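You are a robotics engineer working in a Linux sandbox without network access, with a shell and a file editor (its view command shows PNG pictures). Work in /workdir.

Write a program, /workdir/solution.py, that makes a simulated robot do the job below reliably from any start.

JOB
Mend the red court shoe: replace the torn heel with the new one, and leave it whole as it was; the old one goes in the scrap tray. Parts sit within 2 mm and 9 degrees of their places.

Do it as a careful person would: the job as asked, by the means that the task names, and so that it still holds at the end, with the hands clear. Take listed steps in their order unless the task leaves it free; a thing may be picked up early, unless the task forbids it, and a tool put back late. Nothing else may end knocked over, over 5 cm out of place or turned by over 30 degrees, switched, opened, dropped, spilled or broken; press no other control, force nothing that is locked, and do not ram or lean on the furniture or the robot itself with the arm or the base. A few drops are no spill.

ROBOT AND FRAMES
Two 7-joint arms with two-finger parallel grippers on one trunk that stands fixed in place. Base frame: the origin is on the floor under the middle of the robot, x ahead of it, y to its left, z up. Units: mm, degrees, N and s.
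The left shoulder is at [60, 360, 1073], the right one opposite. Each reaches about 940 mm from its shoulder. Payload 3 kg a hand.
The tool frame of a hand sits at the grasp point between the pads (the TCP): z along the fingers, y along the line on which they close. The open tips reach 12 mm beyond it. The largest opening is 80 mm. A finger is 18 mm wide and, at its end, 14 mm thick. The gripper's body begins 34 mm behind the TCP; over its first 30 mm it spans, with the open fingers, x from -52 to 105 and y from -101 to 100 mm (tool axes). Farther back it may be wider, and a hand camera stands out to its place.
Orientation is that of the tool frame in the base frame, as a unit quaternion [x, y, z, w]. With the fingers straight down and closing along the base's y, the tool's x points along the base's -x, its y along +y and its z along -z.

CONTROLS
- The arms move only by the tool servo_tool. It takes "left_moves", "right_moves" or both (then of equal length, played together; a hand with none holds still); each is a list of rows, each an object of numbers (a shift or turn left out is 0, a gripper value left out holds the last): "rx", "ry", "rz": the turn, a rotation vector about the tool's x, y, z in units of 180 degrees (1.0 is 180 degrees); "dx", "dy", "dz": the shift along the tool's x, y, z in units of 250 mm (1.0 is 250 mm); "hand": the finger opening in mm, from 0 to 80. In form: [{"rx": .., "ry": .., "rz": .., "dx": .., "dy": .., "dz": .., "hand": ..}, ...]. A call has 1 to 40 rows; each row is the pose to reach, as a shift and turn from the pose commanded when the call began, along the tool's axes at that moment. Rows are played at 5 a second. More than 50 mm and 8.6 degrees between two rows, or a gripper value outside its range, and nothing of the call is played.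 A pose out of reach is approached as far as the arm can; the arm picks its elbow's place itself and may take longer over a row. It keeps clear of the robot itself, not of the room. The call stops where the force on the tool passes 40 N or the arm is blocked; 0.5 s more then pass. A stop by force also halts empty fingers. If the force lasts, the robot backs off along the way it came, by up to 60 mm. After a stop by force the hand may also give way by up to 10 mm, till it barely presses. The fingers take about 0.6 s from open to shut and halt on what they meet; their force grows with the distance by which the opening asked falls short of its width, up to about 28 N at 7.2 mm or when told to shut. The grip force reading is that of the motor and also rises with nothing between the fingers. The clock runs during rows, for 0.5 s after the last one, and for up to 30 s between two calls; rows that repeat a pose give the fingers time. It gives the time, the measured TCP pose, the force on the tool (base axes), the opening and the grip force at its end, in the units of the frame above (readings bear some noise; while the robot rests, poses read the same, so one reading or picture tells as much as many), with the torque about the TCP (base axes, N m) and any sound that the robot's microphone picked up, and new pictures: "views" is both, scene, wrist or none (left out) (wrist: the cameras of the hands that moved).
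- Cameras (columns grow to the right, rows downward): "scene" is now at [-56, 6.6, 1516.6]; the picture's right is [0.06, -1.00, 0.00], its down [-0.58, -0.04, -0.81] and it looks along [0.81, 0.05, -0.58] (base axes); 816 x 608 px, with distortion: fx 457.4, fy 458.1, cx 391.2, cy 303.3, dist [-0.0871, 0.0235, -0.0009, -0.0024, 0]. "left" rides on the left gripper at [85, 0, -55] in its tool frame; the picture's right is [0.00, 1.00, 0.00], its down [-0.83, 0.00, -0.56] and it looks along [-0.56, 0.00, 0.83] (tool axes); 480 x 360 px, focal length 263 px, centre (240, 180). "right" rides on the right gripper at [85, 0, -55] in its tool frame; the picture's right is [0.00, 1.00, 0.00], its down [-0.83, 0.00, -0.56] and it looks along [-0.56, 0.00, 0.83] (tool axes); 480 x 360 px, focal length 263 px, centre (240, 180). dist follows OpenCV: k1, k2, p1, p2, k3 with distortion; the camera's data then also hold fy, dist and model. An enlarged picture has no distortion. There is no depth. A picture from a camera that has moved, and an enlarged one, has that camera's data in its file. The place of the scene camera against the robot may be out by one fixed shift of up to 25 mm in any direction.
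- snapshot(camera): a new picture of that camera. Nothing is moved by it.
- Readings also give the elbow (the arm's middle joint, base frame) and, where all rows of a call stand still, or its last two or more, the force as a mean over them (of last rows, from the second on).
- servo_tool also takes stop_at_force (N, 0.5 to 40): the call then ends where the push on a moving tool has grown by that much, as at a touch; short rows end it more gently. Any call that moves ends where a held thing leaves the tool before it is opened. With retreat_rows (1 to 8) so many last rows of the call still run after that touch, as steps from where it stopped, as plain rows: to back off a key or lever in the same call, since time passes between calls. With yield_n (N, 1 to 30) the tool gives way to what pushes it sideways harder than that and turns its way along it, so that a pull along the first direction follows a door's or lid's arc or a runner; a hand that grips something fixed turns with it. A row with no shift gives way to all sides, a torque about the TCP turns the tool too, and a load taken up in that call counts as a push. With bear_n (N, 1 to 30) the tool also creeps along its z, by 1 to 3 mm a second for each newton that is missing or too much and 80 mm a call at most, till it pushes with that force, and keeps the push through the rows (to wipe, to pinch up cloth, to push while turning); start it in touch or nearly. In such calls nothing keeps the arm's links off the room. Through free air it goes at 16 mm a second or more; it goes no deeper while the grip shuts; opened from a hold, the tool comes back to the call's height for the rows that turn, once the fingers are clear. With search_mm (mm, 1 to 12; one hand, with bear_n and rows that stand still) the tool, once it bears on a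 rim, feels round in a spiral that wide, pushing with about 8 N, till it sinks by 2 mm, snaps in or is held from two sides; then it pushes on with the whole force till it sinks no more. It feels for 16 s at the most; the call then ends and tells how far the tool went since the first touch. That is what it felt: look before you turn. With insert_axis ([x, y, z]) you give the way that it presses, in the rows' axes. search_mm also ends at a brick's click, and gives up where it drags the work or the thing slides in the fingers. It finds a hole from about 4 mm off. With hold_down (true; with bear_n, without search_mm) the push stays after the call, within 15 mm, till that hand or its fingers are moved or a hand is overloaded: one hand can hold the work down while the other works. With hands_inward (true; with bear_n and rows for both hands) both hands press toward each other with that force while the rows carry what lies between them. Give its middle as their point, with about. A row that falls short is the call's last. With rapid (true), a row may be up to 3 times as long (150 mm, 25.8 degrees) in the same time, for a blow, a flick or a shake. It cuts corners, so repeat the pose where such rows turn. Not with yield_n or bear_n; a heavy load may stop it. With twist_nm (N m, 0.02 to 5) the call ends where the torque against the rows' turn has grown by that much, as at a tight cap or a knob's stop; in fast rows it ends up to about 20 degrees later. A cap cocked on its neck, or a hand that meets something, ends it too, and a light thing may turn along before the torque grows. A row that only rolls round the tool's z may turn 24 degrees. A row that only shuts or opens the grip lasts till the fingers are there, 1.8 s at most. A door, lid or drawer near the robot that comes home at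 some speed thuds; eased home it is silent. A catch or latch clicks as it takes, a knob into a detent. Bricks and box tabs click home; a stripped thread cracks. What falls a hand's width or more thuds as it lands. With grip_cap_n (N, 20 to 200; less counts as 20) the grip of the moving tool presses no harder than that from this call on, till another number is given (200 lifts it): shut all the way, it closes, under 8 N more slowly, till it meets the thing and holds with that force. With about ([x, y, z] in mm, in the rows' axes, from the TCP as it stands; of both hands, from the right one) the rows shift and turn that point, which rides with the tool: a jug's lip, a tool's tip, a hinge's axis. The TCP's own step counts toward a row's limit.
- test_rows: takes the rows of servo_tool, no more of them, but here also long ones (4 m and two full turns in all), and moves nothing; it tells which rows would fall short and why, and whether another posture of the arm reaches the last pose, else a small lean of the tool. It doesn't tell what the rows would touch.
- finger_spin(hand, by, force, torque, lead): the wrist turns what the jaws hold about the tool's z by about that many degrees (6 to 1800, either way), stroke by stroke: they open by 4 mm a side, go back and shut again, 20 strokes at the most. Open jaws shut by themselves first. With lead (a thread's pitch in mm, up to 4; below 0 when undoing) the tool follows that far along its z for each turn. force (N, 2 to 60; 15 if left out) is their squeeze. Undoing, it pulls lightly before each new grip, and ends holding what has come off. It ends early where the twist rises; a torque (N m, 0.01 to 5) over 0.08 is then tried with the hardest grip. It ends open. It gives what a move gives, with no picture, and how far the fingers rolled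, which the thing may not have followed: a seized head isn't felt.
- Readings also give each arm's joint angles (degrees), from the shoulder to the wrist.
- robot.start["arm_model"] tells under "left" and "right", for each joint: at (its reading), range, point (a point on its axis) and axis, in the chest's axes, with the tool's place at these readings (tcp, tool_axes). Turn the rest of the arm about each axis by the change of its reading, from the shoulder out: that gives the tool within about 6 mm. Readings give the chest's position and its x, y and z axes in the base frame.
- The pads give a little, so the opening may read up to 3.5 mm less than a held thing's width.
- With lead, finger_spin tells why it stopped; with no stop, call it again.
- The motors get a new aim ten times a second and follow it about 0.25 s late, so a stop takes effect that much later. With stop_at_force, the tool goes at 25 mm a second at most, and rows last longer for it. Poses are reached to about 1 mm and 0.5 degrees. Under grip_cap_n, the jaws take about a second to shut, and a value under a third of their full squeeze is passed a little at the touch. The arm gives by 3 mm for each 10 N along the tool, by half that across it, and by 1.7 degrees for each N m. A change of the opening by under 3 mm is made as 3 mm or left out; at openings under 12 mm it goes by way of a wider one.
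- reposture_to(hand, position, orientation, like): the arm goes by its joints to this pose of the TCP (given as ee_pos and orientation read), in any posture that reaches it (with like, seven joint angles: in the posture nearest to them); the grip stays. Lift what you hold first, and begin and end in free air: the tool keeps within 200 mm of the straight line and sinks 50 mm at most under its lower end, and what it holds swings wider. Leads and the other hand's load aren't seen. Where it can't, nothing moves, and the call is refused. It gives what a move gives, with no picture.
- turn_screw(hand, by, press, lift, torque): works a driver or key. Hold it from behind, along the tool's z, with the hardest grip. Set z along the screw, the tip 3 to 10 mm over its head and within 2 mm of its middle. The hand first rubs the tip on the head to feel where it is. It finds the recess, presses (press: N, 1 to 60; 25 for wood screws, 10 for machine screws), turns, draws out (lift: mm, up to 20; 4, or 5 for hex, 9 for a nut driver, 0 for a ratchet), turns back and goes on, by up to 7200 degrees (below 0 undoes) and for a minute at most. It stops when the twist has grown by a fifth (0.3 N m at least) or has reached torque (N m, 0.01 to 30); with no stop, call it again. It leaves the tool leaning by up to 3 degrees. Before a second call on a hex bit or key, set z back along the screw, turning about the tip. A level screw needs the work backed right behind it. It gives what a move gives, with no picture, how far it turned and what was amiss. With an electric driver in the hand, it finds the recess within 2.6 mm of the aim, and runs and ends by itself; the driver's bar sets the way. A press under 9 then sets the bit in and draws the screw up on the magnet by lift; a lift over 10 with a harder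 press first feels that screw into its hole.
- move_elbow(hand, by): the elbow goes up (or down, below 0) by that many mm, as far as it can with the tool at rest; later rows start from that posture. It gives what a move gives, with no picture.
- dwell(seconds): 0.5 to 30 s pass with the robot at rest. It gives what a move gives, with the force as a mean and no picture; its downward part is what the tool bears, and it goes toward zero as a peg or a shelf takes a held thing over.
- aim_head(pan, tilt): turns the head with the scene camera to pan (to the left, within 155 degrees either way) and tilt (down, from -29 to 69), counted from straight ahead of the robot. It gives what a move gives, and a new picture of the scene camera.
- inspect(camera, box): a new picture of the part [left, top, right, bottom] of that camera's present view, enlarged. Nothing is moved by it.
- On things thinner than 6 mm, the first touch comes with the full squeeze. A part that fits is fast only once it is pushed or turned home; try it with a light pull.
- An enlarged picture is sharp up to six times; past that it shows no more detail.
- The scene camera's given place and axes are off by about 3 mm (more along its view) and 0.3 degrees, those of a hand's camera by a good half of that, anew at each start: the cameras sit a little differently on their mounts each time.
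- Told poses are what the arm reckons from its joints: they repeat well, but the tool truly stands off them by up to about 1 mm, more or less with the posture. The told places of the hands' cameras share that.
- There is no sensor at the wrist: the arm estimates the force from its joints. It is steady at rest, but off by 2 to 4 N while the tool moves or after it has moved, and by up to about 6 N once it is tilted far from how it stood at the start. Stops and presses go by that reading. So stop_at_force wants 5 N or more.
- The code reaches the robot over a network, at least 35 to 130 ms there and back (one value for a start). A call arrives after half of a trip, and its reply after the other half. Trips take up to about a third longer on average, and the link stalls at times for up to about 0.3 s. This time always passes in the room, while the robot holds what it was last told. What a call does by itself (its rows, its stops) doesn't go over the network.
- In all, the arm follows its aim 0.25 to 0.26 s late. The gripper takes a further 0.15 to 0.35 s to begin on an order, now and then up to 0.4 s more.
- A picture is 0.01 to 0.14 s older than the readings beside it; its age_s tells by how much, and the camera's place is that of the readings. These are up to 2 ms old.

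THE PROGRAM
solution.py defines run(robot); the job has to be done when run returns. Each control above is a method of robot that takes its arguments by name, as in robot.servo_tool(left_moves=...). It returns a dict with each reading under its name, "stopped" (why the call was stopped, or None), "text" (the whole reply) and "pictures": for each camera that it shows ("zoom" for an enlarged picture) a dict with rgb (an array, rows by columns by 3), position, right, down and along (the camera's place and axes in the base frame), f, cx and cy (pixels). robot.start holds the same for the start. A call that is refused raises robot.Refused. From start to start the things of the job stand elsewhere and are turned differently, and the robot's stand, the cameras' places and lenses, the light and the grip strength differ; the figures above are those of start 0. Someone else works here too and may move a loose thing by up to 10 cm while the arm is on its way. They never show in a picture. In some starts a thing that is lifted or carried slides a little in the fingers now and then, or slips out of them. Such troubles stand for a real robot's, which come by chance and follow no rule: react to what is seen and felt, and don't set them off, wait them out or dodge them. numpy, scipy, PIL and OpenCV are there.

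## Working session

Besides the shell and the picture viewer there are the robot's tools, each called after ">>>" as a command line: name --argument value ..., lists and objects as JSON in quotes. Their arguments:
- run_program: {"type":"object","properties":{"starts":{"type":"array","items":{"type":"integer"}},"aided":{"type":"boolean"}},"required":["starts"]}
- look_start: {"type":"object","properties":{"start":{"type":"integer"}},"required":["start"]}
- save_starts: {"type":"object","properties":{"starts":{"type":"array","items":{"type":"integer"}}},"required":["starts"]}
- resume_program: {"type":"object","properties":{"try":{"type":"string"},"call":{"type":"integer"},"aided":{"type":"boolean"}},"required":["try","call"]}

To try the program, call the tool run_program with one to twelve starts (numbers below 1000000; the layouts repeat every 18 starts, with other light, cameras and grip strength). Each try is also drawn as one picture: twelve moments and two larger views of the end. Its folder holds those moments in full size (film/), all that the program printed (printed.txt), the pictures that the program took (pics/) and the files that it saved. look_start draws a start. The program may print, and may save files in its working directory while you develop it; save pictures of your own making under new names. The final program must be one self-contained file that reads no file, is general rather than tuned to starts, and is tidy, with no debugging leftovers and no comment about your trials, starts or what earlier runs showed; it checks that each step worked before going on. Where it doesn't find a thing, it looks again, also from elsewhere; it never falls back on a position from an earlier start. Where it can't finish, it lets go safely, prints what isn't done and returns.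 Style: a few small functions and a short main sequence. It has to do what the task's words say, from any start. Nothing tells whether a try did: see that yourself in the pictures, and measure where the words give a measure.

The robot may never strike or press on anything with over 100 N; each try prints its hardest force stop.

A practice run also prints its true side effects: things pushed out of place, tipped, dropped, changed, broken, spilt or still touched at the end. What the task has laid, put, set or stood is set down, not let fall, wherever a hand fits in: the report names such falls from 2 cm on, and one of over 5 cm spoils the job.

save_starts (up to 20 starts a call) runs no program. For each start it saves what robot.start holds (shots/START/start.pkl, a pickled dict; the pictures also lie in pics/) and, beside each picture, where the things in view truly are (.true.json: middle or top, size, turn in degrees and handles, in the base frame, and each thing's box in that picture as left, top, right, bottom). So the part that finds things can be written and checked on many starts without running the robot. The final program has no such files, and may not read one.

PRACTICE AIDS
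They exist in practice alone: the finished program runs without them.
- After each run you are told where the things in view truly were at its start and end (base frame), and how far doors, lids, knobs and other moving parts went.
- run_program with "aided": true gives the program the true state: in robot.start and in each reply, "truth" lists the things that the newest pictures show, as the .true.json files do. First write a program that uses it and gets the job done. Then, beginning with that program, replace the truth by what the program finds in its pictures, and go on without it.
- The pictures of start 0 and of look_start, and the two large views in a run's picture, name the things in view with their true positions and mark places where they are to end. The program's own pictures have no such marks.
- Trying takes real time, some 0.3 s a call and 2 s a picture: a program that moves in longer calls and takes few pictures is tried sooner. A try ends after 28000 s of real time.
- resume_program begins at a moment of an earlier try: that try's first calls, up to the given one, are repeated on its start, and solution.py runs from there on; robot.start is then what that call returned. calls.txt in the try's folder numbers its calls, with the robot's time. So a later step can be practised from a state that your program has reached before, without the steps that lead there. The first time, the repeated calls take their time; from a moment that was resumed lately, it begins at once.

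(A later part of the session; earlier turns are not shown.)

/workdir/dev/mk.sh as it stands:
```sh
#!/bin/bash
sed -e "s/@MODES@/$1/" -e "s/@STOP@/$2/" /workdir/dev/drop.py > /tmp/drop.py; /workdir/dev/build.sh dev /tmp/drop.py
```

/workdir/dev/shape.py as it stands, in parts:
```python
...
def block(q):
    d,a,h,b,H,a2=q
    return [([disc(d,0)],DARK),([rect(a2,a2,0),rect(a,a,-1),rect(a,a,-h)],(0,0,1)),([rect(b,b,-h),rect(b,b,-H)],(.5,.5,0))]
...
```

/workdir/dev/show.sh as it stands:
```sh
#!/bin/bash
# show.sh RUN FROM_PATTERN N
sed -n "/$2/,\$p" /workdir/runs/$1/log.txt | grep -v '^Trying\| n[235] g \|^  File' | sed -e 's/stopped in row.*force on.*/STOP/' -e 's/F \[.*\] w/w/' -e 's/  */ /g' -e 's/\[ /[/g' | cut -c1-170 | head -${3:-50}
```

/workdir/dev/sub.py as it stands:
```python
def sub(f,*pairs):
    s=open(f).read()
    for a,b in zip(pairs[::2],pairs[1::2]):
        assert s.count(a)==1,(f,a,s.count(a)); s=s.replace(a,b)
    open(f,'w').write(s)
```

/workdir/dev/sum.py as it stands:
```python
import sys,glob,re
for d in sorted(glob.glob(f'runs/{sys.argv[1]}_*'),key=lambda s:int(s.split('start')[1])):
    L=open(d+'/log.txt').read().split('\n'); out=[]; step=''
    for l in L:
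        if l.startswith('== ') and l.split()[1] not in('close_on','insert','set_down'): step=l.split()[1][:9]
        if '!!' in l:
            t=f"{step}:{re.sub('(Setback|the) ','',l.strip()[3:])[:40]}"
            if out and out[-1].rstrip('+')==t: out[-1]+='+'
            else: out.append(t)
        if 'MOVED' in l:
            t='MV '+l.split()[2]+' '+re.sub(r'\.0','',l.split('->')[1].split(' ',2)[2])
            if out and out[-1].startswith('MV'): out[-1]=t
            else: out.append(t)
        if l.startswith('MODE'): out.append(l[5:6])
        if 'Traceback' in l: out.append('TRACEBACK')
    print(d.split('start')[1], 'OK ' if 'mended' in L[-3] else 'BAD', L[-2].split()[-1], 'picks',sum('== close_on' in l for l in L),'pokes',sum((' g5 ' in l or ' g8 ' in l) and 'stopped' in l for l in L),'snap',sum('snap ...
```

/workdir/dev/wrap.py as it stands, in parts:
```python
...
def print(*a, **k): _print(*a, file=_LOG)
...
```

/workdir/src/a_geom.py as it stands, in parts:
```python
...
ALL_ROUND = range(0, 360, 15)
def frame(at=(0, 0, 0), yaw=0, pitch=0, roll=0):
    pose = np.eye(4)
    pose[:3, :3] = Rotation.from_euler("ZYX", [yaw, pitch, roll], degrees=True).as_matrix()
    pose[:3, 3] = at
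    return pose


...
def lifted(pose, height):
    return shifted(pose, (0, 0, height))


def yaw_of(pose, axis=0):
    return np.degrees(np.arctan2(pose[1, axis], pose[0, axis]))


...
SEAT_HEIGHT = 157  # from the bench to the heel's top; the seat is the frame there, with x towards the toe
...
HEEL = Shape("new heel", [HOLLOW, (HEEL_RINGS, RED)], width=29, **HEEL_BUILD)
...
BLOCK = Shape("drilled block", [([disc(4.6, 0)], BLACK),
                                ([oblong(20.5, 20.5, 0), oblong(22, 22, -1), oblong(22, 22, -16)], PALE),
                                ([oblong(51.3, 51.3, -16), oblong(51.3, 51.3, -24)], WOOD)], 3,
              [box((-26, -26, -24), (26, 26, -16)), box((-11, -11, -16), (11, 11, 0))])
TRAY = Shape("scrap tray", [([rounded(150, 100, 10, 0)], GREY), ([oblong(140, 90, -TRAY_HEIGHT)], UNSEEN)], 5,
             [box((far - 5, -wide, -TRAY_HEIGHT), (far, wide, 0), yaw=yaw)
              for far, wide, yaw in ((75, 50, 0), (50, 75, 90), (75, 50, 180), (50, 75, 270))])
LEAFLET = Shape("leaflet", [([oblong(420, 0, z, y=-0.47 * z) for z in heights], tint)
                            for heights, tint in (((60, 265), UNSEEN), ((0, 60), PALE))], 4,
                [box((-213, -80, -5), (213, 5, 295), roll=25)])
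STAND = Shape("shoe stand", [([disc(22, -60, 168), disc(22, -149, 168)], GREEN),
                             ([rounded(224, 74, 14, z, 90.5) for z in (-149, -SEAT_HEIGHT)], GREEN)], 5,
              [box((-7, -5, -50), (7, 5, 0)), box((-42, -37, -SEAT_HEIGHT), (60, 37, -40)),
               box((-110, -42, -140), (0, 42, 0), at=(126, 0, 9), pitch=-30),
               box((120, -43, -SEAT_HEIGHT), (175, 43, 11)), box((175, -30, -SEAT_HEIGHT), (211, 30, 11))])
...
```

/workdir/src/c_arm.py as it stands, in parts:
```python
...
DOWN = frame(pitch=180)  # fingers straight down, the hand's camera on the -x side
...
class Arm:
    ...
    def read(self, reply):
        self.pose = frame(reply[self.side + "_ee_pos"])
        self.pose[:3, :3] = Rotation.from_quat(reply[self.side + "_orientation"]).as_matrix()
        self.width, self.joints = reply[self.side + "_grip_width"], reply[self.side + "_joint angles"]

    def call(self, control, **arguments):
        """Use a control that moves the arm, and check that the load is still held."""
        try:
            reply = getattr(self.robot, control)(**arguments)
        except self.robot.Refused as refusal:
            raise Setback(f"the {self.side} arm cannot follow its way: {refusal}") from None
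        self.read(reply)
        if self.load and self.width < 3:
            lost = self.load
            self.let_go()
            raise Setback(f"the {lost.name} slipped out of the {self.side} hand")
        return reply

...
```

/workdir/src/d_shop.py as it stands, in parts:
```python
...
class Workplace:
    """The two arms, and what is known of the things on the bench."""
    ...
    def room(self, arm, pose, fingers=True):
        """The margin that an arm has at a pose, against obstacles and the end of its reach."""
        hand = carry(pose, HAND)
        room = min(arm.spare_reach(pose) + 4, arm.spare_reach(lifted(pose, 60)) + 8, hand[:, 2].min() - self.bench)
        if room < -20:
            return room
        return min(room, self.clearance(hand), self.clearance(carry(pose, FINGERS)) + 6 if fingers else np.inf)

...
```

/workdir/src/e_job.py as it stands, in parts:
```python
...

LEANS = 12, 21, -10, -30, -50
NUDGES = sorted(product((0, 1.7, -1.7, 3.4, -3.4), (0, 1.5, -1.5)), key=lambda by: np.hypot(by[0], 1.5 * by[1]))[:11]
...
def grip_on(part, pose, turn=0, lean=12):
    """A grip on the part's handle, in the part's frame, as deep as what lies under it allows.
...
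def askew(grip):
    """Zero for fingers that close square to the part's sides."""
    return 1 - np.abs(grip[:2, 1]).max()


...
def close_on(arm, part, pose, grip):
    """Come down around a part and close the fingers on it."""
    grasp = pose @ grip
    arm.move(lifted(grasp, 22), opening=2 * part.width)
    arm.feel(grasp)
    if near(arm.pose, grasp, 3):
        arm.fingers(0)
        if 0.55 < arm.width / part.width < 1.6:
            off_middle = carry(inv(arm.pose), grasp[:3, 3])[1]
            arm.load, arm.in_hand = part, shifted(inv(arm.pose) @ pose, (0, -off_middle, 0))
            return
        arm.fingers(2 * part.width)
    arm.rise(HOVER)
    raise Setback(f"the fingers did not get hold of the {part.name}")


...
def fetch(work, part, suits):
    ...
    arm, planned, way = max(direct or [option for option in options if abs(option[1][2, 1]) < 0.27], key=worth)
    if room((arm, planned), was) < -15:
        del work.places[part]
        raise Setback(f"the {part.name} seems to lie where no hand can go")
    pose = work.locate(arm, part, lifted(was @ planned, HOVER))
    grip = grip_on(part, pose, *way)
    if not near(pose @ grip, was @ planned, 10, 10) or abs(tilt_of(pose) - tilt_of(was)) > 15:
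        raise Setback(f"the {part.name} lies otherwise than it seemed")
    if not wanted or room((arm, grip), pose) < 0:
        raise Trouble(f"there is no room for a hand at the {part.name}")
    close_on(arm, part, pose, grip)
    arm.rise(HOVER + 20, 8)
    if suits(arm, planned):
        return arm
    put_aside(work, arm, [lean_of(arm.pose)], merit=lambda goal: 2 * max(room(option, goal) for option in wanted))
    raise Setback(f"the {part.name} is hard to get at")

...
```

>>> run_program --starts '[1,2,3,6,9,13,14,16]' --aided true

```text
start 1: the program ran to its end; ended at 219 s after 112 calls; force stops 0; side effects: none; picture: runs/038_start1/film.png
truly, at the start (base frame, mm): new heel middle [719.0, 233.0, 873.0], turned -90.0 degrees; small heel tip middle [761.0, -27.0, 1006.0], turned 90.0 degrees; torn heel middle [761.0, -26.0, 984.0], turned 90.0 degrees; scrap tray top [731.0, -136.0, 854.0], turned -87.0 degrees; scrap tray middle [731.0, -136.0, 864.0], turned -87.0 degrees; red court shoe middle [762.0, 65.0, 945.0], turned 90.0 degrees
truly, at the end (base frame, mm): new heel middle [761.0, -27.0, 984.0], turned 90.0 degrees; small heel tip middle [656.0, 93.0, 872.0], turned 15.0 degrees; torn heel middle [732.0, -136.0, 877.0], turned 89.0 degrees; scrap tray top [731.0, -136.0, 854.0], turned -87.0 degrees; red court shoe middle [762.0, 64.0, 945.0], turned 90.0 degrees; scrap tray middle [731.0, -136.0, 864.0], turned -87.0 degrees; leaflet middle [940.0, 107.0, 983.0], turned -90.0 degrees; drilled block middle [656.0, 93.0, 862.0], turned -93.0 degrees; top stock chest drawer middle [755.0, 150.0, 723.0], slid to 0.0 (shut 0.0, open 343.0)
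truly, parts that move: top stock chest drawer slides from 0 (shut) to 343 (open) mm: 0 at the start, 0 to 0 on the way, 0 at the end; second stock chest drawer slides from 0 (shut) to 343 (open) mm: 0 at the start, 0 to 0 on the way, 0 at the end

start 2: the program ran to its end; ended at 210 s after 106 calls; force stops 0; side effects: none; picture: runs/038_start2/film.png
truly, at the start (base frame, mm): new heel middle [614.0, 83.0, 873.0], turned 123.0 degrees; small heel tip middle [711.0, -76.0, 1006.0], turned 90.0 degrees; torn heel middle [711.0, -76.0, 984.0], turned 90.0 degrees; scrap tray top [665.0, -190.0, 854.0], turned -91.0 degrees; red court shoe middle [712.0, 15.0, 945.0], turned 90.0 degrees; scrap tray middle [665.0, -190.0, 864.0], turned -91.0 degrees; drilled block middle [620.0, -58.0, 862.0], turned -76.0 degrees; leaflet middle [880.0, 48.0, 983.0], turned -88.0 degrees
truly, at the end (base frame, mm): new heel middle [711.0, -76.0, 984.0], turned 90.0 degrees; small heel tip middle [619.0, -58.0, 872.0], turned 15.0 degrees; torn heel middle [666.0, -190.0, 877.0], turned 90.0 degrees; scrap tray top [665.0, -190.0, 854.0], turned -91.0 degrees; red court shoe middle [712.0, 15.0, 945.0], turned 90.0 degrees; drilled block middle [619.0, -58.0, 862.0], turned -76.0 degrees; scrap tray middle [665.0, -190.0, 864.0], turned -91.0 degrees; leaflet middle [880.0, 48.0, 983.0], turned -88.0 degrees; top stock chest drawer middle [705.0, 100.0, 723.0], slid to 0.0 (shut 0.0, open 343.0)
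truly, parts that move: top stock chest drawer slides from 0 (shut) to 343 (open) mm: 0 at the start, 0 to 0 on the way, 0 at the end; second stock chest drawer slides from 0 (shut) to 343 (open) mm: 0 at the start, 0 to 0 on the way, 0 at the end

start 3: the program ran to its end; ended at 287 s after 144 calls; force stops 0; side effects: none; picture: runs/038_start3/film.png
truly, at the start (base frame, mm): new heel middle [606.0, 148.0, 873.0], turned -50.0 degrees; small heel tip middle [711.0, -27.0, 1006.0], turned 90.0 degrees; torn heel middle [711.0, -26.0, 984.0], turned 90.0 degrees; scrap tray top [679.0, -135.0, 854.0], turned -89.0 degrees; scrap tray middle [679.0, -135.0, 864.0], turned -89.0 degrees; red court shoe middle [712.0, 65.0, 945.0], turned 90.0 degrees; drilled block middle [607.0, 59.0, 862.0], turned -66.0 degrees
truly, at the end (base frame, mm): new heel middle [711.0, -27.0, 984.0], turned 91.0 degrees; small heel tip middle [605.0, 59.0, 872.0], turned 15.0 degrees; torn heel middle [679.0, -137.0, 877.0], turned 90.0 degrees; scrap tray top [679.0, -135.0, 854.0], turned -89.0 degrees; red court shoe middle [712.0, 64.0, 945.0], turned 90.0 degrees; scrap tray middle [679.0, -135.0, 864.0], turned -89.0 degrees; leaflet middle [873.0, 107.0, 983.0], turned -90.0 degrees; drilled block middle [606.0, 59.0, 862.0], turned -66.0 degrees; top stock chest drawer middle [705.0, 150.0, 723.0], slid to 0.0 (shut 0.0, open 343.0)
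truly, parts that move: top stock chest drawer slides from 0 (shut) to 343 (open) mm: 0 at the start, 0 to 0 on the way, 0 at the end; second stock chest drawer slides from 0 (shut) to 343 (open) mm: 0 at the start, 0 to 0 on the way, 0 at the end

start 6: the program ran to its end; ended at 231 s after 110 calls; force stops 0; side effects: none; picture: runs/038_start6/film.png
truly, at the start (base frame, mm): new heel middle [725.0, 230.0, 873.0], turned 80.0 degrees; small heel tip middle [761.0, -77.0, 1006.0], turned 90.0 degrees; torn heel middle [761.0, -76.0, 984.0], turned 90.0 degrees; scrap tray top [713.0, -185.0, 854.0], turned -81.0 degrees; scrap tray middle [713.0, -185.0, 864.0], turned -81.0 degrees
truly, at the end (base frame, mm): new heel middle [762.0, -77.0, 984.0], turned 90.0 degrees; small heel tip middle [666.0, 1.0, 872.0], turned 0.0 degrees; torn heel middle [712.0, -186.0, 877.0], turned 90.0 degrees; scrap tray top [713.0, -185.0, 854.0], turned -81.0 degrees; red court shoe middle [762.0, 14.0, 945.0], turned 90.0 degrees; leaflet middle [934.0, -5.0, 983.0], turned -94.0 degrees; scrap tray middle [713.0, -185.0, 864.0], turned -81.0 degrees; drilled block middle [665.0, 1.0, 862.0], turned -111.0 degrees; top stock chest drawer middle [755.0, 100.0, 723.0], slid to 0.0 (shut 0.0, open 343.0)
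truly, parts that move: top stock chest drawer slides from 0 (shut) to 343 (open) mm: 0 at the start, 0 to 0 on the way, 0 at the end; second stock chest drawer slides from 0 (shut) to 343 (open) mm: 0 at the start, 0 to 0 on the way, 0 at the end

start 9: the program ran to its end; ended at 175 s after 87 calls; force stops 0; side effects: none; picture: runs/038_start9/film.png
truly, at the start (base frame, mm): new heel middle [683.0, 289.0, 873.0], turned 65.0 degrees; small heel tip middle [711.0, -27.0, 1006.0], turned 90.0 degrees; torn heel middle [711.0, -26.0, 984.0], turned 90.0 degrees; scrap tray top [637.0, -130.0, 854.0], turned -91.0 degrees; red court shoe middle [712.0, 65.0, 945.0], turned 90.0 degrees; drilled block middle [602.0, 101.0, 862.0], turned -69.0 degrees; scrap tray middle [637.0, -130.0, 864.0], turned -91.0 degrees
truly, at the end (base frame, mm): new heel middle [703.0, 143.0, 1039.0], turned 78.0 degrees; small heel tip middle [602.0, 101.0, 872.0], turned 15.0 degrees; torn heel middle [637.0, -129.0, 877.0], turned 91.0 degrees; scrap tray top [637.0, -130.0, 854.0], turned -91.0 degrees; red court shoe middle [712.0, 65.0, 945.0], turned 90.0 degrees; drilled block middle [602.0, 101.0, 862.0], turned -69.0 degrees; leaflet middle [887.0, 147.0, 983.0], turned -93.0 degrees
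truly, parts that move: top stock chest drawer slides from 0 (shut) to 343 (open) mm: 0 at the start, 0 to 0 on the way, 0 at the end; second stock chest drawer slides from 0 (shut) to 343 (open) mm: 0 at the start, 0 to 0 on the way, 0 at the end

start 13: the program ran to its end; ended at 169 s after 88 calls; force stops 0; side effects: none; picture: runs/038_start13/film.png
truly, at the start (base frame, mm): new heel middle [627.0, 203.0, 873.0], turned 150.0 degrees; small heel tip middle [711.0, -77.0, 1006.0], turned 90.0 degrees; torn heel middle [711.0, -76.0, 984.0], turned 90.0 degrees; scrap tray top [675.0, -190.0, 854.0], turned -87.0 degrees; red court shoe middle [712.0, 15.0, 945.0], turned 90.0 degrees; scrap tray middle [675.0, -190.0, 864.0], turned -87.0 degrees; drilled block middle [614.0, 39.0, 862.0], turned -104.0 degrees; leaflet middle [871.0, -4.0, 983.0], turned -89.0 degrees
truly, at the end (base frame, mm): new heel middle [641.0, 92.0, 873.0], turned 126.0 degrees; small heel tip middle [614.0, 38.0, 872.0], turned 15.0 degrees; torn heel middle [676.0, -192.0, 877.0], turned 90.0 degrees; scrap tray top [675.0, -190.0, 854.0], turned -87.0 degrees; red court shoe middle [712.0, 15.0, 945.0], turned 90.0 degrees; drilled block middle [614.0, 38.0, 862.0], turned -104.0 degrees; leaflet middle [871.0, -4.0, 983.0], turned -89.0 degrees; top stock chest drawer middle [705.0, 100.0, 723.0], slid to 0.0 (shut 0.0, open 343.0); scrap tray middle [675.0, -190.0, 864.0], turned -87.0 degrees; second stock chest drawer middle [705.0, 100.0, 547.0], slid to 0.0 (shut 0.0, open 343.0)
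truly, parts that move: top stock chest drawer slides from 0 (shut) to 343 (open) mm: 0 at the start, 0 to 0 on the way, 0 at the end; second stock chest drawer slides from 0 (shut) to 343 (open) mm: 0 at the start, 0 to 0 on the way, 0 at the end

start 14: the program ran to its end; ended at 202 s after 100 calls; force stops 0; side effects: none; picture: runs/038_start14/film.png
truly, at the start (base frame, mm): new heel middle [678.0, 219.0, 873.0], turned -96.0 degrees; small heel tip middle [711.0, -76.0, 1006.0], turned 90.0 degrees; torn heel middle [711.0, -76.0, 984.0], turned 90.0 degrees; scrap tray top [670.0, -181.0, 854.0], turned -87.0 degrees; scrap tray middle [670.0, -181.0, 864.0], turned -87.0 degrees; red court shoe middle [712.0, 15.0, 945.0], turned 90.0 degrees
truly, at the end (base frame, mm): new heel middle [710.0, -76.0, 984.0], turned 90.0 degrees; small heel tip middle [611.0, -3.0, 872.0], turned 15.0 degrees; torn heel middle [670.0, -181.0, 877.0], turned 91.0 degrees; scrap tray top [670.0, -181.0, 854.0], turned -87.0 degrees; red court shoe middle [712.0, 15.0, 945.0], turned 90.0 degrees; leaflet middle [870.0, -9.0, 983.0], turned -91.0 degrees; scrap tray middle [670.0, -181.0, 864.0], turned -87.0 degrees; drilled block middle [611.0, -3.0, 862.0], turned -79.0 degrees; top stock chest drawer middle [705.0, 100.0, 723.0], slid to 0.0 (shut 0.0, open 343.0)
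truly, parts that move: top stock chest drawer slides from 0 (shut) to 343 (open) mm: 0 at the start, 0 to 0 on the way, 0 at the end; second stock chest drawer slides from 0 (shut) to 343 (open) mm: 0 at the start, 0 to 0 on the way, 0 at the end

start 16: the program ran to its end; ended at 376 s after 201 calls; force stops 0; side effects: none; picture: runs/038_start16/film.png
truly, at the start (base frame, mm): new heel middle [671.0, 118.0, 873.0], turned 171.0 degrees; small heel tip middle [761.0, -27.0, 1006.0], turned 90.0 degrees; torn heel middle [761.0, -26.0, 984.0], turned 90.0 degrees; scrap tray top [715.0, -127.0, 854.0], turned -91.0 degrees
truly, at the end (base frame, mm): new heel middle [761.0, -26.0, 984.0], turned 92.0 degrees; small heel tip middle [658.0, -20.0, 872.0], turned 30.0 degrees; torn heel middle [715.0, -127.0, 877.0], turned 90.0 degrees; scrap tray top [715.0, -127.0, 854.0], turned -91.0 degrees; red court shoe middle [762.0, 64.0, 945.0], turned 90.0 degrees; drilled block middle [658.0, -19.0, 862.0], turned -109.0 degrees; scrap tray middle [715.0, -127.0, 864.0], turned -91.0 degrees; leaflet middle [936.0, 76.0, 983.0], turned -94.0 degrees; top stock chest drawer middle [755.0, 150.0, 723.0], slid to 0.0 (shut 0.0, open 343.0)
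truly, parts that move: top stock chest drawer slides from 0 (shut) to 343 (open) mm: 0 at the start, 0 to 0 on the way, 0 at the end; second stock chest drawer slides from 0 (shut) to 343 (open) mm: 0 at the start, 0 to 0 on the way, 0 at the end
```

```bash
cd /workdir; python3 dev/sum.py 038 520; grep -h -A3 DROP runs/038*/log.txt | grep 'DROP\|HELD' | cut -c1-110
```

```text
1 OK  219.2 picks 5 pokes 3 snap 0 | C ; MV heel [786, 295, 873] y-82 t0 ; fit_new_h:fingers did not get hold of new heel ; fit_new_h:new heel is not where it was ; fit_new_h:new heel slipped out of left hand ; fit_new_h:new heel is not where it was
2 OK  210.1 picks 5 pokes 2 snap 0 | C ; fit_new_h:new heel lies otherwise than it seemed ; fit_new_h:new heel slipped out of right hand ; fit_new_h:new heel lies otherwise than it seemed ; fit_new_h:new heel is hard to get at
3 OK  287.2 picks 5 pokes 13 snap 0 | C ; fit_new_h:new heel slipped out of right hand ; fit_new_h:new heel lies otherwise than it seemed+ ; fit_new_h:new heel does not go into its place
6 OK  230.6 picks 5 pokes 2 snap 0 | C ; fit_new_h:new heel slipped out of left hand ; MV heel [759, 349, 869] y-77 t107 ; fit_new_h:new heel is not where it was ; MV heel [677, 241, 873] y-82 t0 ; stand_up:new heel had to be turned up first ; stand_up:new heel lies otherwise than it seemed
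9 BAD 175.0 picks 3 pokes 1 snap 0 | C ; fit_new_h:new heel slipped out of left hand ; fit_new_h:new heel is not where it was ; fit_new_h:Trouble new heel is not to be seen
13 BAD 168.6 picks 3 pokes 1 snap 0 | C ; fit_new_h:new heel slipped out of left hand ; fit_new_h:new heel is not where it was ; fit_new_h:Trouble there is no room for a hand at n
14 OK  202.4 picks 4 pokes 2 snap 0 | C ; MV heel [725, 188, 873] y-96 t0 ; fit_new_h:new heel is not where it was ; fit_new_h:new heel slipped out of left hand ; fit_new_h:new heel is not where it was
16 OK  375.9 picks 8 pokes 13 snap 0 | C ; fit_new_h:new heel lies otherwise than it seemed ; fit_new_h:new heel slipped out of right hand ; fit_new_h:new heel is not where it was ; fit_new_h:new heel slipped out of right hand ; fit_new_h:new heel is hard to get at ; fit_new_h:new heel does not go into its place ; fit_new_h:right arm was stopped ; fit_new_h:new heel slipped out of right hand ; fit_new_h:new heel is not where it was
   DROP at [770.4 295.9 986.2] ypr [29.3 10.   0.4]
   #78 t151 HELD new heel [ -47.8   61.4  107.     0.  -100.3] hand z 986
   DROP at [ 641.2   90.5 1085.5] ypr [-54.3 -12.2  -0.4]
   #64 t125 HELD new heel [  44.8    1.1  207.8    0.  -179.7] hand z 1086
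   DROP at [642.6 246.3 926.1] ypr [-59.7 -21.   -0.2]
   #69 t138 HELD new heel [ 17.9   1.8  49.7   0.  -30.2] hand z 926
   DROP at [657.7 171.3 947.6] ypr [  9.7 -20.9  -0.3]
   #65 t123 HELD new heel [ 25.6  -0.9  70.2   0.  165.3] hand z 948
   DROP at [601.4  98.1 942.3] ypr [  9.6 -21.   -0.1]
   #65 t131 HELD new heel [ 23.9  -1.9  65.2   0.  118.4] hand z 942
   DROP at [611.  131.4 986.5] ypr [-35.2 -21.    0. ]
   #61 t119 HELD new heel [ 33.4  -5.2 103.5   8.    2.2] hand z 986
   DROP at [ 739.4  114.9 1088.2] ypr [ -5.4 -20.8   0.1]
   #62 t122 HELD new heel [17.   0.6 46.5  0.  89.3] hand z 1088
   DROP at [ 693.   148.6 1091.7] ypr [-15.4 -12.1  -0.4]
   #62 t123 HELD new heel [ 0.1 -2.4 53.9  0.  93.4] hand z 1092
```

```bash
cd /workdir; dev/show.sh 038_start3 'DROP' 200 | grep -v r100 | head -34|cut -c1-150; echo; dev/show.sh 038_start16 'hard to get' 200 | grep -v 'r100\|g5.*STOP' | head -40 |cut -c1-150;  dev/show.sh 038_start13 'DROP' 200 | tail -7
```

```text
 DROP at [611. 131.4 986.5] ypr [-35.2 -21. 0. ]
 #61 t119 r n4 g [611.1 131.7 985.6] w 43.6 
 #61 t119 HELD new heel [33.4 -5.2 103.5 8. 2.2] hand z 986
 !! Setback the new heel slipped out of the right hand
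== fit_new_heel #64 t125
 match new heel r30 merit 0.34 1s [613.5 124.3 900.1] ypr [-46.6 -0. -0. ] mid [614. 123.8 877.1] truth@68 [613. 124. 877.] y-33 t8 [20, 21]
 !! Setback the new heel lies otherwise than it seemed
== fit_new_heel #68 t128
 match new heel r30 merit 0.26 1s [611.5 119.8 898.2] ypr [-32.4 -0. -0. ] mid [612.1 119.4 875.2] truth@73 [613. 124. 877.] y-33 t8 [22, 23]
 !! Setback the new heel lies otherwise than it seemed
== fit_new_heel #73 t143
 match new heel r30 merit 0.36 1s [613.2 120.5 898.1] ypr [-34.3 -0. -0. ] mid [613.8 120.1 875.1] truth@78 [613. 124. 877.] y-33 t8 [24, 25]
== close_on #78 t156 right turn 0 lean 21 world -34 21
 #80 t161 r n13 g6 [612.4 121.6 897.6] w 58.3 
 #82 t166 HELD new heel [7.7 -0.3 18.7 8. 0.1] hand z 962
 match post's bore r7 merit 0.89 0s [709.7 -26.9 1007.4] ypr [91. 0. 0.] mid [709.7 -26.9 1007.1] [26, 27]
== insert #86 t173
 #88 t178 r n37 g5 [710.3 -27.7 1052.2] w 31.0 STOP
 #88 t178 HELD new heel [8.9 -0.8 19.3 8. 0.8] hand z 1052
 #91 t183 r n37 g5 [709.3 -30. 1050.8] w 31.0 STOP
 #94 t190 r n37 g5 [709.7 -26.8 1038.6] w 31.0 STOP
 #97 t196 r n37 g5 [711.4 -27.9 1051.8] w 30.6 STOP
 #100 t203 r n37 g5 [708.4 -27.3 1037.9] w 30.6 STOP
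 #103 t208 r n37 g5 [712.1 -30.2 1052.1] w 30.6 STOP
 #106 t214 r n37 g5 [709. -30.4 1050.8] w 30.6 STOP
 #109 t218 r n37 g5 [711.7 -26.5 1052.4] w 30.6 STOP
 #112 t225 r n37 g5 [708.6 -27.3 1038.3] w 30.6 STOP
 #115 t231 r n37 g5 [709.9 -31.4 1051.7] w 30.6 STOP
 #115 t231 HELD new heel [7.9 -0.1 19.2 7. 0.7] hand z 1052
 #118 t236 r n37 g5 [709.9 -25. 1053. ] w 30.2 STOP
== set_down #119 t237 [589.1 163.3 896. ] ypr [14.7 0.1 -0. ]
 #121 t246 r n24 g6 [587.7 163.7 895.6] w 30.2 STOP
 #121 t246 HELD new heel [9.4 -0.2 19.5 2. 1.2] hand z 896
 !! Setback the new heel does not go into its place

 !! Setback the new heel is hard to get at
== fit_new_heel #98 t191
 match new heel r30 merit 0.80 1s [640.5 162.3 896.6] ypr [119.5 0. 0. ] mid [640.1 163. 873.6] truth@102 [640. 163. 873.] y119 t0 [29, 30]
== close_on #102 t197 right turn -90 lean 21 world 29 21
 #104 t202 r n13 g6 [639.4 161.4 895.9] w 58.3 
 #106 t206 HELD new heel [8.3 0.9 26.6 1. 93.4] hand z 961
 #107 t210 HELD new heel [8.5 1.6 30.9 2. 94.8] hand z 1124
 match post's bore r7 merit 0.88 0s [760.8 -27.8 1008. ] ypr [88.9 0. 0. ] mid [760.8 -27.8 1007.7] [31, 32]
== insert #110 t212
== set_down #143 t260 [641.2 71.8 896.9] ypr [90. 0. -0.1]
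 #145 t267 r n24 g6 [639.3 72.5 906.2] w 25.9 STOP
 !! Setback the new heel does not go into its place
== fit_new_heel #147 t270
 match new heel r30 merit 0.79 1s [642.8 70.6 896.5] ypr [95. -0. 0.] mid [642.7 71.4 873.5] truth@151 [643. 72. 873.] y95 t0 [33, 34]
== close_on #151 t274 right turn -90 lean 12 world 5 12
 #153 t278 r n13 g6 [641.8 70.9 895.9] w 58.0 
 #155 t283 r n10 g [641.5 70.6 949. ] w 16.6 stopped in row 8 (right hand): the held thing left the tool; the comma 
 #155 t283 HELD new heel [55.8 -18.3 65.4 0. 14.9] hand z 949
 !! Setback the right arm was stopped
== fit_new_heel #155 t283
 #156 t286 HELD new heel [208.1 127.4 210.2 0. 19.5] hand z 1124
 !! Setback the new heel slipped out of the right hand
== fit_new_heel #158 t289
 match new heel r30 merit 0.14 1s [601.7 48.7 896.9] ypr [108.1 0. -0. ] mid [601.5 49.4 873.9] truth@162 [603. 49. 873.] y20 t0 [35, 36]
 !! Setback the new heel is not where it was
== fit_new_heel #162 t295
 match new heel r30 merit 0.81 1s [601.6 49.4 895.9] ypr [20.4 0. 0. ] mid [602.3 49.6 872.9] truth@184 [603. 49. 873.] y20 t0 [45, 46]
== close_on #184 t343 left turn -90 lean 12 world -70 12
 #186 t348 l n13 g6 [601.8 50.1 895.4] w 58.0 
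 #188 t352 HELD new heel [4.7 0.5 27.5 1. 91.4] hand z 960
 match post's bore r7 merit 0.89 0s [760.7 -27.6 1007.3] ypr [90.3 0. 0. ] mid [760.7 -27.6 1007. ] [47, 48]
== insert #192 t357
 #194 t368 l n37 g5 [760.1 -27.2 1015.7] w 27.7 
 match new heel r30 merit 0.65 1s [761.2 -27.7 1006.7] ypr [92.1 0. 0. ] mid [761.2 -26.9 983.7] truth@201 [761. -26. 984.] y92 t0 [49, 50]
The shoe is mended.
calls 201 time 375.9
 match new heel r100 merit 0.26 2s [641.6 88.6 896.4] ypr [39.5 -0. -0. ] mid [642.2 89.1 873.4] truth@80 [641. 92. 873.] y126 t0 [26]
 match new heel r100 merit 0.05 2s [661.4 -54.8 863.1] ypr [-118.3 -22.8 -113.9] mid [644.3 -42.2 872. ] truth@82 [641. 92. 873.] y126 t0 [27]
 match new heel r100 merit 0.58 2s [641.1 90.5 896.4] ypr [125.6 -0. 0. ] mid [640.7 91.1 873.4] truth@84 [641. 92. 873.] y126 t0 [28]
 match new heel r30 merit 0.79 1s [641.2 91.9 896.6] ypr [125.8 -0. 0. ] mid [640.8 92.5 873.6] truth@88 [641. 92. 873.] y126 t0 [29, 30]
 !! Trouble there is no room for a hand at the new heel
FAILED
calls 88 time 168.6
```

```bash
cd /workdir; cat > dev/t_room.py <<'E'
exec(open('/workdir/dev/lib.py').read())
def mk(seat,block=None,tray=None,leaf=(160,72)):
    w=Workplace.__new__(Workplace); arms=[]
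    for side in 'left','right':
        a=Arm.__new__(Arm); a.side=side; a.sign=1 if side=='left' else -1; a.shoulder=np.array([60,360*a.sign,1073]); a.load=None; arms.append(a)
    w.arms=w.left,w.right=arms; S=frame((*seat,1007.5),90)
    w.places={STAND:S,LEAFLET:S@frame((leaf[1],-(leaf[0]-68),-SEAT_HEIGHT))}
    if block: w.places[BLOCK]=frame((*block[:2],874),block[2])
    if tray: w.places[TRAY]=frame((*tray[:2],878),tray[2])
    w.handled=HEEL; return w
def opts(w,part,was,leans=LEANS):
    out=[]
    for arm in w.arms:
        for way in product(ALL_ROUND,leans):
            g=grip_on(part,was,*way)
            if abs(g[2,1])<.27: out.append((round(min(w.room(arm,was@g),14),1),round(40*askew(g),1),arm.side,round(yaw_of(was@g@DOWN)),way[1]))
    return out
if __name__=='__main__':
    w=mk((711,-76.5),(614,38,-104),(675,-190,3))
    o=opts(w,HEEL,frame((641.2,91.9,896.6),125.8),LEANS+(28,))
    print(sorted(o,reverse=True)[:8]); print(sorted(o,key=lambda x:x[1]-x[0])[:4])
E
python3 dev/t_room.py
```

```text
[(np.float64(4.3), np.float64(11.7), 'right', -9, 28), (np.float64(4.3), np.float64(11.7), 'left', -9, 28), (np.float64(1.1), np.float64(5.4), 'right', 6, 28), (np.float64(1.1), np.float64(5.4), 'left', 6, 28), (np.float64(-0.1), np.float64(5.4), 'right', -24, 28), (np.float64(-0.1), np.float64(5.4), 'left', -24, 28), (np.float64(-0.4), np.float64(1.4), 'right', -39, 28), (np.float64(-0.4), np.float64(1.4), 'left', -39, 28)]
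[(np.float64(-0.4), np.float64(1.4), 'left', -39, 28), (np.float64(-0.4), np.float64(1.4), 'right', -39, 28), (np.float64(1.1), np.float64(5.4), 'left', 6, 28), (np.float64(1.1), np.float64(5.4), 'right', 6, 28)]
```

```bash
cd /workdir; python3 - <<'E'
exec(open('dev/sub.py').read())
sub('src/c_arm.py','''        self.read(reply)
        if self.load and self.width < 3:
''','''        self.read(self.robot.dwell(seconds=1) if self.load and "left the tool" in str(reply["stopped"]) else reply)
        if self.load and self.width < 3:
''')
sub('src/e_job.py','LEANS = 12, 21, -10, -30, -50','LEANS = 12, 21, 28, -10, -30, -50',
'lifted(grasp, 22), opening','lifted(grasp, 35), opening',
'room((arm, grip), pose) < 0:','room((arm, grip), pose) < -5:')
E
dev/mk.sh D fit_tip
```

```text
1094 solution.py
```

>>> run_program --starts '[1,2,5,7,8,10,12,14]' --aided true

```text
start 1: the program ran to its end; ended at 256 s after 127 calls; force stops 0; side effects: none; picture: runs/039_start1/film.png
truly, at the start (base frame, mm): new heel middle [719.0, 233.0, 873.0], turned -90.0 degrees; small heel tip middle [761.0, -27.0, 1006.0], turned 90.0 degrees; torn heel middle [761.0, -26.0, 984.0], turned 90.0 degrees; scrap tray top [731.0, -136.0, 854.0], turned -87.0 degrees; scrap tray middle [731.0, -136.0, 864.0], turned -87.0 degrees; red court shoe middle [762.0, 65.0, 945.0], turned 90.0 degrees
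truly, at the end (base frame, mm): new heel middle [762.0, -26.0, 984.0], turned 91.0 degrees; small heel tip middle [762.0, -27.0, 1006.0], turned 90.0 degrees; torn heel middle [732.0, -135.0, 877.0], turned 89.0 degrees; scrap tray top [731.0, -136.0, 854.0], turned -87.0 degrees; red court shoe middle [762.0, 65.0, 945.0], turned 91.0 degrees; scrap tray middle [731.0, -136.0, 864.0], turned -87.0 degrees; leaflet middle [940.0, 107.0, 983.0], turned -90.0 degrees; drilled block middle [657.0, 91.0, 862.0], turned -94.0 degrees; top stock chest drawer middle [755.0, 150.0, 723.0], slid to 0.0 (shut 0.0, open 343.0)
truly, parts that move: top stock chest drawer slides from 0 (shut) to 343 (open) mm: 0 at the start, 0 to 0 on the way, 0 at the end; second stock chest drawer slides from 0 (shut) to 343 (open) mm: 0 at the start, 0 to 0 on the way, 0 at the end

start 2: the program ran to its end; ended at 240 s after 121 calls; force stops 0; side effects: none; picture: runs/039_start2/film.png
truly, at the start (base frame, mm): new heel middle [614.0, 83.0, 873.0], turned 123.0 degrees; small heel tip middle [711.0, -76.0, 1006.0], turned 90.0 degrees; torn heel middle [711.0, -76.0, 984.0], turned 90.0 degrees; scrap tray top [665.0, -190.0, 854.0], turned -91.0 degrees; red court shoe middle [712.0, 15.0, 945.0], turned 90.0 degrees; scrap tray middle [665.0, -190.0, 864.0], turned -91.0 degrees; drilled block middle [620.0, -58.0, 862.0], turned -76.0 degrees; leaflet middle [880.0, 48.0, 983.0], turned -88.0 degrees
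truly, at the end (base frame, mm): new heel middle [712.0, -76.0, 984.0], turned 91.0 degrees; small heel tip middle [712.0, -76.0, 1006.0], turned 89.0 degrees; torn heel middle [665.0, -190.0, 877.0], turned 91.0 degrees; scrap tray top [665.0, -190.0, 854.0], turned -91.0 degrees; red court shoe middle [712.0, 15.0, 945.0], turned 90.0 degrees; drilled block middle [620.0, -60.0, 862.0], turned -77.0 degrees; scrap tray middle [665.0, -190.0, 864.0], turned -91.0 degrees; leaflet middle [880.0, 48.0, 983.0], turned -88.0 degrees; top stock chest drawer middle [705.0, 100.0, 723.0], slid to 0.0 (shut 0.0, open 343.0)
truly, parts that move: top stock chest drawer slides from 0 (shut) to 343 (open) mm: 0 at the start, 0 to 0 on the way, 0 at the end; second stock chest drawer slides from 0 (shut) to 343 (open) mm: 0 at the start, 0 to 0 on the way, 0 at the end

start 5: the program ran to its end; ended at 365 s after 148 calls; force stops 0; side effects: re tip is still touched; picture: runs/039_start5/film.png
truly, at the start (base frame, mm): new heel middle [729.0, 179.0, 873.0], turned -50.0 degrees; small heel tip middle [711.0, -177.0, 1006.0], turned 90.0 degrees; torn heel middle [711.0, -176.0, 984.0], turned 90.0 degrees; scrap tray top [643.0, -291.0, 854.0], turned -95.0 degrees; red court shoe middle [712.0, -85.0, 945.0], turned 90.0 degrees; scrap tray middle [643.0, -291.0, 864.0], turned -95.0 degrees; drilled block middle [598.0, -150.0, 862.0], turned -73.0 degrees
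truly, at the end (base frame, mm): new heel middle [712.0, -176.0, 984.0], turned 90.0 degrees; small heel tip middle [654.0, -152.0, 923.0], turned -81.0 degrees; torn heel middle [643.0, -290.0, 877.0], turned 89.0 degrees; drilled block middle [598.0, -150.0, 862.0], turned -73.0 degrees; red court shoe middle [712.0, -85.0, 945.0], turned 90.0 degrees; scrap tray middle [643.0, -291.0, 864.0], turned -95.0 degrees; leaflet middle [891.0, -109.0, 983.0], turned -90.0 degrees; top stock chest drawer middle [705.0, 0.0, 723.0], slid to 0.0 (shut 0.0, open 343.0); second stock chest drawer middle [705.0, 0.0, 547.0], slid to 0.0 (shut 0.0, open 343.0)
truly, parts that move: top stock chest drawer slides from 0 (shut) to 343 (open) mm: 0 at the start, 0 to 0 on the way, 0 at the end; second stock chest drawer slides from 0 (shut) to 343 (open) mm: 0 at the start, 0 to 0 on the way, 0 at the end

start 7: the program ran to its end; ended at 1345 s after 395 calls; force stops 0; side effects: none; picture: runs/039_start7/film.png
truly, at the start (base frame, mm): new heel middle [639.0, 225.0, 873.0], turned 131.0 degrees; small heel tip middle [711.0, -77.0, 1006.0], turned 90.0 degrees; torn heel middle [711.0, -76.0, 984.0], turned 90.0 degrees; scrap tray top [674.0, -186.0, 854.0], turned -97.0 degrees; scrap tray middle [674.0, -186.0, 864.0], turned -97.0 degrees; red court shoe middle [712.0, 15.0, 945.0], turned 90.0 degrees
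truly, at the end (base frame, mm): new heel middle [711.0, -75.0, 984.0], turned 89.0 degrees; small heel tip middle [634.0, -52.0, 857.0], turned -81.0 degrees; torn heel middle [675.0, -186.0, 877.0], turned 91.0 degrees; scrap tray top [674.0, -186.0, 854.0], turned -97.0 degrees; scrap tray middle [674.0, -186.0, 864.0], turned -97.0 degrees; red court shoe middle [712.0, 15.0, 945.0], turned 90.0 degrees; drilled block middle [608.0, 45.0, 862.0], turned -67.0 degrees; leaflet middle [878.0, -21.0, 983.0], turned -90.0 degrees; top stock chest drawer middle [705.0, 100.0, 723.0], slid to 0.0 (shut 0.0, open 343.0)
truly, parts that move: top stock chest drawer slides from 0 (shut) to 343 (open) mm: 0 at the start, 0 to 0 on the way, 0 at the end; second stock chest drawer slides from 0 (shut) to 343 (open) mm: 0 at the start, 0 to 0 on the way, 0 at the end

start 8: the program ran to its end; ended at 224 s after 113 calls; force stops 0; side effects: none; picture: runs/039_start8/film.png
truly, at the start (base frame, mm): new heel middle [608.0, 148.0, 873.0], turned 38.0 degrees; small heel tip middle [711.0, -77.0, 1006.0], turned 90.0 degrees; torn heel middle [711.0, -76.0, 984.0], turned 90.0 degrees; scrap tray top [655.0, -185.0, 854.0], turned -95.0 degrees; scrap tray middle [655.0, -185.0, 864.0], turned -95.0 degrees; red court shoe middle [712.0, 15.0, 945.0], turned 90.0 degrees; drilled block middle [617.0, 19.0, 862.0], turned -116.0 degrees
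truly, at the end (base frame, mm): new heel middle [711.0, -76.0, 984.0], turned 91.0 degrees; small heel tip middle [711.0, -77.0, 1006.0], turned 88.0 degrees; torn heel middle [654.0, -184.0, 877.0], turned 90.0 degrees; scrap tray top [655.0, -185.0, 854.0], turned -95.0 degrees; red court shoe middle [712.0, 15.0, 945.0], turned 90.0 degrees; leaflet middle [879.0, -12.0, 983.0], turned -93.0 degrees; scrap tray middle [655.0, -185.0, 864.0], turned -95.0 degrees; drilled block middle [617.0, 19.0, 862.0], turned -116.0 degrees; top stock chest drawer middle [705.0, 100.0, 723.0], slid to 0.0 (shut 0.0, open 343.0)
truly, parts that move: top stock chest drawer slides from 0 (shut) to 343 (open) mm: 0 at the start, 0 to 0 on the way, 0 at the end; second stock chest drawer slides from 0 (shut) to 343 (open) mm: 0 at the start, 0 to 0 on the way, 0 at the end

start 10: the program ran to its end; ended at 226 s after 115 calls; force stops 0; side effects: none; picture: runs/039_start10/film.png
truly, at the start (base frame, mm): new heel middle [693.0, 215.0, 873.0], turned 75.0 degrees; small heel tip middle [761.0, -77.0, 1006.0], turned 90.0 degrees; torn heel middle [761.0, -76.0, 984.0], turned 90.0 degrees; scrap tray top [724.0, -190.0, 854.0], turned -94.0 degrees; scrap tray middle [724.0, -190.0, 864.0], turned -94.0 degrees; red court shoe middle [762.0, 15.0, 945.0], turned 90.0 degrees; drilled block middle [654.0, -59.0, 862.0], turned -75.0 degrees
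truly, at the end (base frame, mm): new heel middle [761.0, -76.0, 984.0], turned 91.0 degrees; small heel tip middle [761.0, -77.0, 1006.0], turned 90.0 degrees; torn heel middle [723.0, -191.0, 877.0], turned 90.0 degrees; scrap tray top [724.0, -190.0, 854.0], turned -94.0 degrees; red court shoe middle [762.0, 14.0, 945.0], turned 90.0 degrees; drilled block middle [655.0, -60.0, 862.0], turned -76.0 degrees; scrap tray middle [724.0, -190.0, 864.0], turned -94.0 degrees; leaflet middle [944.0, 92.0, 983.0], turned -92.0 degrees; top stock chest drawer middle [755.0, 100.0, 723.0], slid to 0.0 (shut 0.0, open 343.0)
truly, parts that move: top stock chest drawer slides from 0 (shut) to 343 (open) mm: 0 at the start, 0 to 0 on the way, 0 at the end; second stock chest drawer slides from 0 (shut) to 343 (open) mm: 0 at the start, 0 to 0 on the way, 0 at the end

start 12: the program ran to its end; ended at 285 s after 128 calls; force stops 0; side effects: none; picture: runs/039_start12/film.png
truly, at the start (base frame, mm): new heel middle [710.0, 162.0, 873.0], turned 54.0 degrees; small heel tip middle [761.0, -127.0, 1006.0], turned 90.0 degrees; torn heel middle [761.0, -126.0, 984.0], turned 90.0 degrees; scrap tray top [736.0, -233.0, 854.0], turned -94.0 degrees; red court shoe middle [762.0, -35.0, 945.0], turned 90.0 degrees; drilled block middle [649.0, -98.0, 862.0], turned -83.0 degrees; leaflet middle [931.0, -50.0, 983.0], turned -89.0 degrees; scrap tray middle [736.0, -233.0, 864.0], turned -94.0 degrees
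truly, at the end (base frame, mm): new heel middle [763.0, -127.0, 984.0], turned 91.0 degrees; small heel tip middle [711.0, -96.0, 860.0], turned 115.0 degrees; torn heel middle [735.0, -234.0, 877.0], turned 60.0 degrees; scrap tray top [736.0, -233.0, 854.0], turned -94.0 degrees; red court shoe middle [762.0, -35.0, 945.0], turned 91.0 degrees; drilled block middle [650.0, -98.0, 862.0], turned -84.0 degrees; scrap tray middle [736.0, -233.0, 864.0], turned -94.0 degrees; leaflet middle [931.0, -50.0, 983.0], turned -89.0 degrees; top stock chest drawer middle [755.0, 50.0, 723.0], slid to 0.0 (shut 0.0, open 343.0)
truly, parts that move: top stock chest drawer slides from 0 (shut) to 343 (open) mm: 0 at the start, 0 to 0 on the way, 0 at the end; second stock chest drawer slides from 0 (shut) to 343 (open) mm: 0 at the start, 0 to 0 on the way, 0 at the end

start 14: the program ran to its end; ended at 301 s after 154 calls; force stops 0; side effects: none; picture: runs/039_start14/film.png
truly, at the start (base frame, mm): new heel middle [678.0, 219.0, 873.0], turned -96.0 degrees; small heel tip middle [711.0, -76.0, 1006.0], turned 90.0 degrees; torn heel middle [711.0, -76.0, 984.0], turned 90.0 degrees; scrap tray top [670.0, -181.0, 854.0], turned -87.0 degrees; scrap tray middle [670.0, -181.0, 864.0], turned -87.0 degrees; red court shoe middle [712.0, 15.0, 945.0], turned 90.0 degrees
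truly, at the end (base frame, mm): new heel middle [709.0, -76.0, 984.0], turned 89.0 degrees; small heel tip middle [708.0, -77.0, 1015.0], turned 90.0 degrees; torn heel middle [669.0, -181.0, 877.0], turned 90.0 degrees; scrap tray top [670.0, -181.0, 854.0], turned -87.0 degrees; red court shoe middle [712.0, 15.0, 945.0], turned 89.0 degrees; leaflet middle [870.0, -9.0, 983.0], turned -91.0 degrees; scrap tray middle [670.0, -181.0, 864.0], turned -87.0 degrees; drilled block middle [611.0, -2.0, 862.0], turned -79.0 degrees; top stock chest drawer middle [705.0, 100.0, 723.0], slid to 0.0 (shut 0.0, open 343.0)
truly, parts that move: top stock chest drawer slides from 0 (shut) to 343 (open) mm: 0 at the start, 0 to 0 on the way, 0 at the end; second stock chest drawer slides from 0 (shut) to 343 (open) mm: 0 at the start, 0 to 0 on the way, 0 at the end
```

```bash
cd /workdir; python3 dev/sum.py 039 620; grep -h -A3 DROP runs/039*/log.txt | grep 'DROP\|HELD' | cut -c1-110
```

```text
1 OK  256.3 picks 6 pokes 3 snap 1 | D ; fit_new_h:new heel is hard to get at ; fit_tip:heel tip slipped out of right hand
2 OK  240.4 picks 5 pokes 3 snap 1 | D ; MV heel [624, 143, 873] y122 t0 ; fit_new_h:new heel is not where it was ; fit_tip:heel tip slipped out of right hand
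5 BAD 365.1 picks 6 pokes 2 snap 0 | D ; fit_new_h:new heel slipped out of right hand ; fit_new_h:new heel lies otherwise than it seemed ; fit_tip:heel tip slipped out of right hand ; fit_tip:heel tip is not where it was ; park_tip:heel tip seems to lie where no hand can  ; fit_tip:heel tip lies otherwise than it seemed ; park_tip:Trouble there is no room to put heel tip
7 BAD 1344.4 picks 4 pokes 2 snap 0 | D ; fit_tip:heel tip slipped out of right hand ; fit_tip:heel tip is not where it was ; park_tip:heel tip seems to lie where no hand can + ; park_tip:heel tip is not where it was ; stand_up:heel tip is not where it was ; park_tip:heel tip seems to lie where no hand can + ; stand_up:heel tip is not where it was ; park_tip:heel tip seems to lie where no hand can ++++ ; stand_up:heel tip lies otherwise than it seemed ; park_tip:heel tip seems to lie where no hand can ++ ; park_tip:heel tip is not where it was ; stand_up:heel tip is not where it was
8 OK  224.3 picks 5 pokes 3 snap 1 | D ; fit_tip:heel tip slipped out of right hand
10 OK  225.5 picks 5 pokes 3 snap 1 | D ; fit_tip:heel tip slipped out of right hand
12 BAD 285.1 picks 6 pokes 2 snap 0 | D ; scrap_tor:torn heel slipped out of right hand ; fit_new_h:new heel is hard to get at ; fit_tip:heel tip slipped out of right hand ; fit_tip:heel tip is not where it was ; stand_up:Trouble there is no room for a hand at h
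14 OK  300.9 picks 6 pokes 3 snap 0 | D ; fit_new_h:new heel is hard to get at ; fit_tip:heel tip slipped out of right hand ; fit_tip:heel tip is not home+
   DROP at [656.2  91.6 938.3] ypr [ 15.5 -11.9   0. ]
   #95 t201 HELD heel tip [12.8  0.2 65.1  0.  -0.5] hand z 938
   DROP at [653.9 -59.6 939.3] ypr [ 31.2 -11.9   0.1]
   #83 t170 HELD heel tip [12.8 -0.3 66.1  0.  -1.2] hand z 939
   DROP at [ 661.  -104.8  991.7] ypr [ 41.3 -12.4   0.1]
   #104 t215 HELD heel tip [-13.8 -26.9 137.8 180.   73.2] hand z 992
   DROP at [611.   -1.6 973.4] ypr [ 15.2 -12.    0. ]
   #96 t208 HELD heel tip [17.4 -1.2 94.9 25.   1.8] hand z 973
   DROP at [617.4 -58.5 932.2] ypr [ 15.9 -12.1   0. ]
   #89 t186 HELD heel tip [10.3 -1.3 59.4  0.   0.1] hand z 932
   DROP at [ 604.1 -153.3  979.3] ypr [ 36.8 -12.2   0.2]
   #99 t203 HELD heel tip [ -13.6  -30.1  126.8   45.  -111.8] hand z 979
   DROP at [616.4  22.8 990.1] ypr [ 28.6 -12.   -0.3]
   #84 t176 HELD heel tip [  47.7  -73.4  126.4   43.  -109.6] hand z 990
   DROP at [614.7  19.5 953.5] ypr [  0.8 -11.9   0. ]
   #81 t166 HELD heel tip [14.3  0.4 79.   0.  -0.8] hand z 952
```

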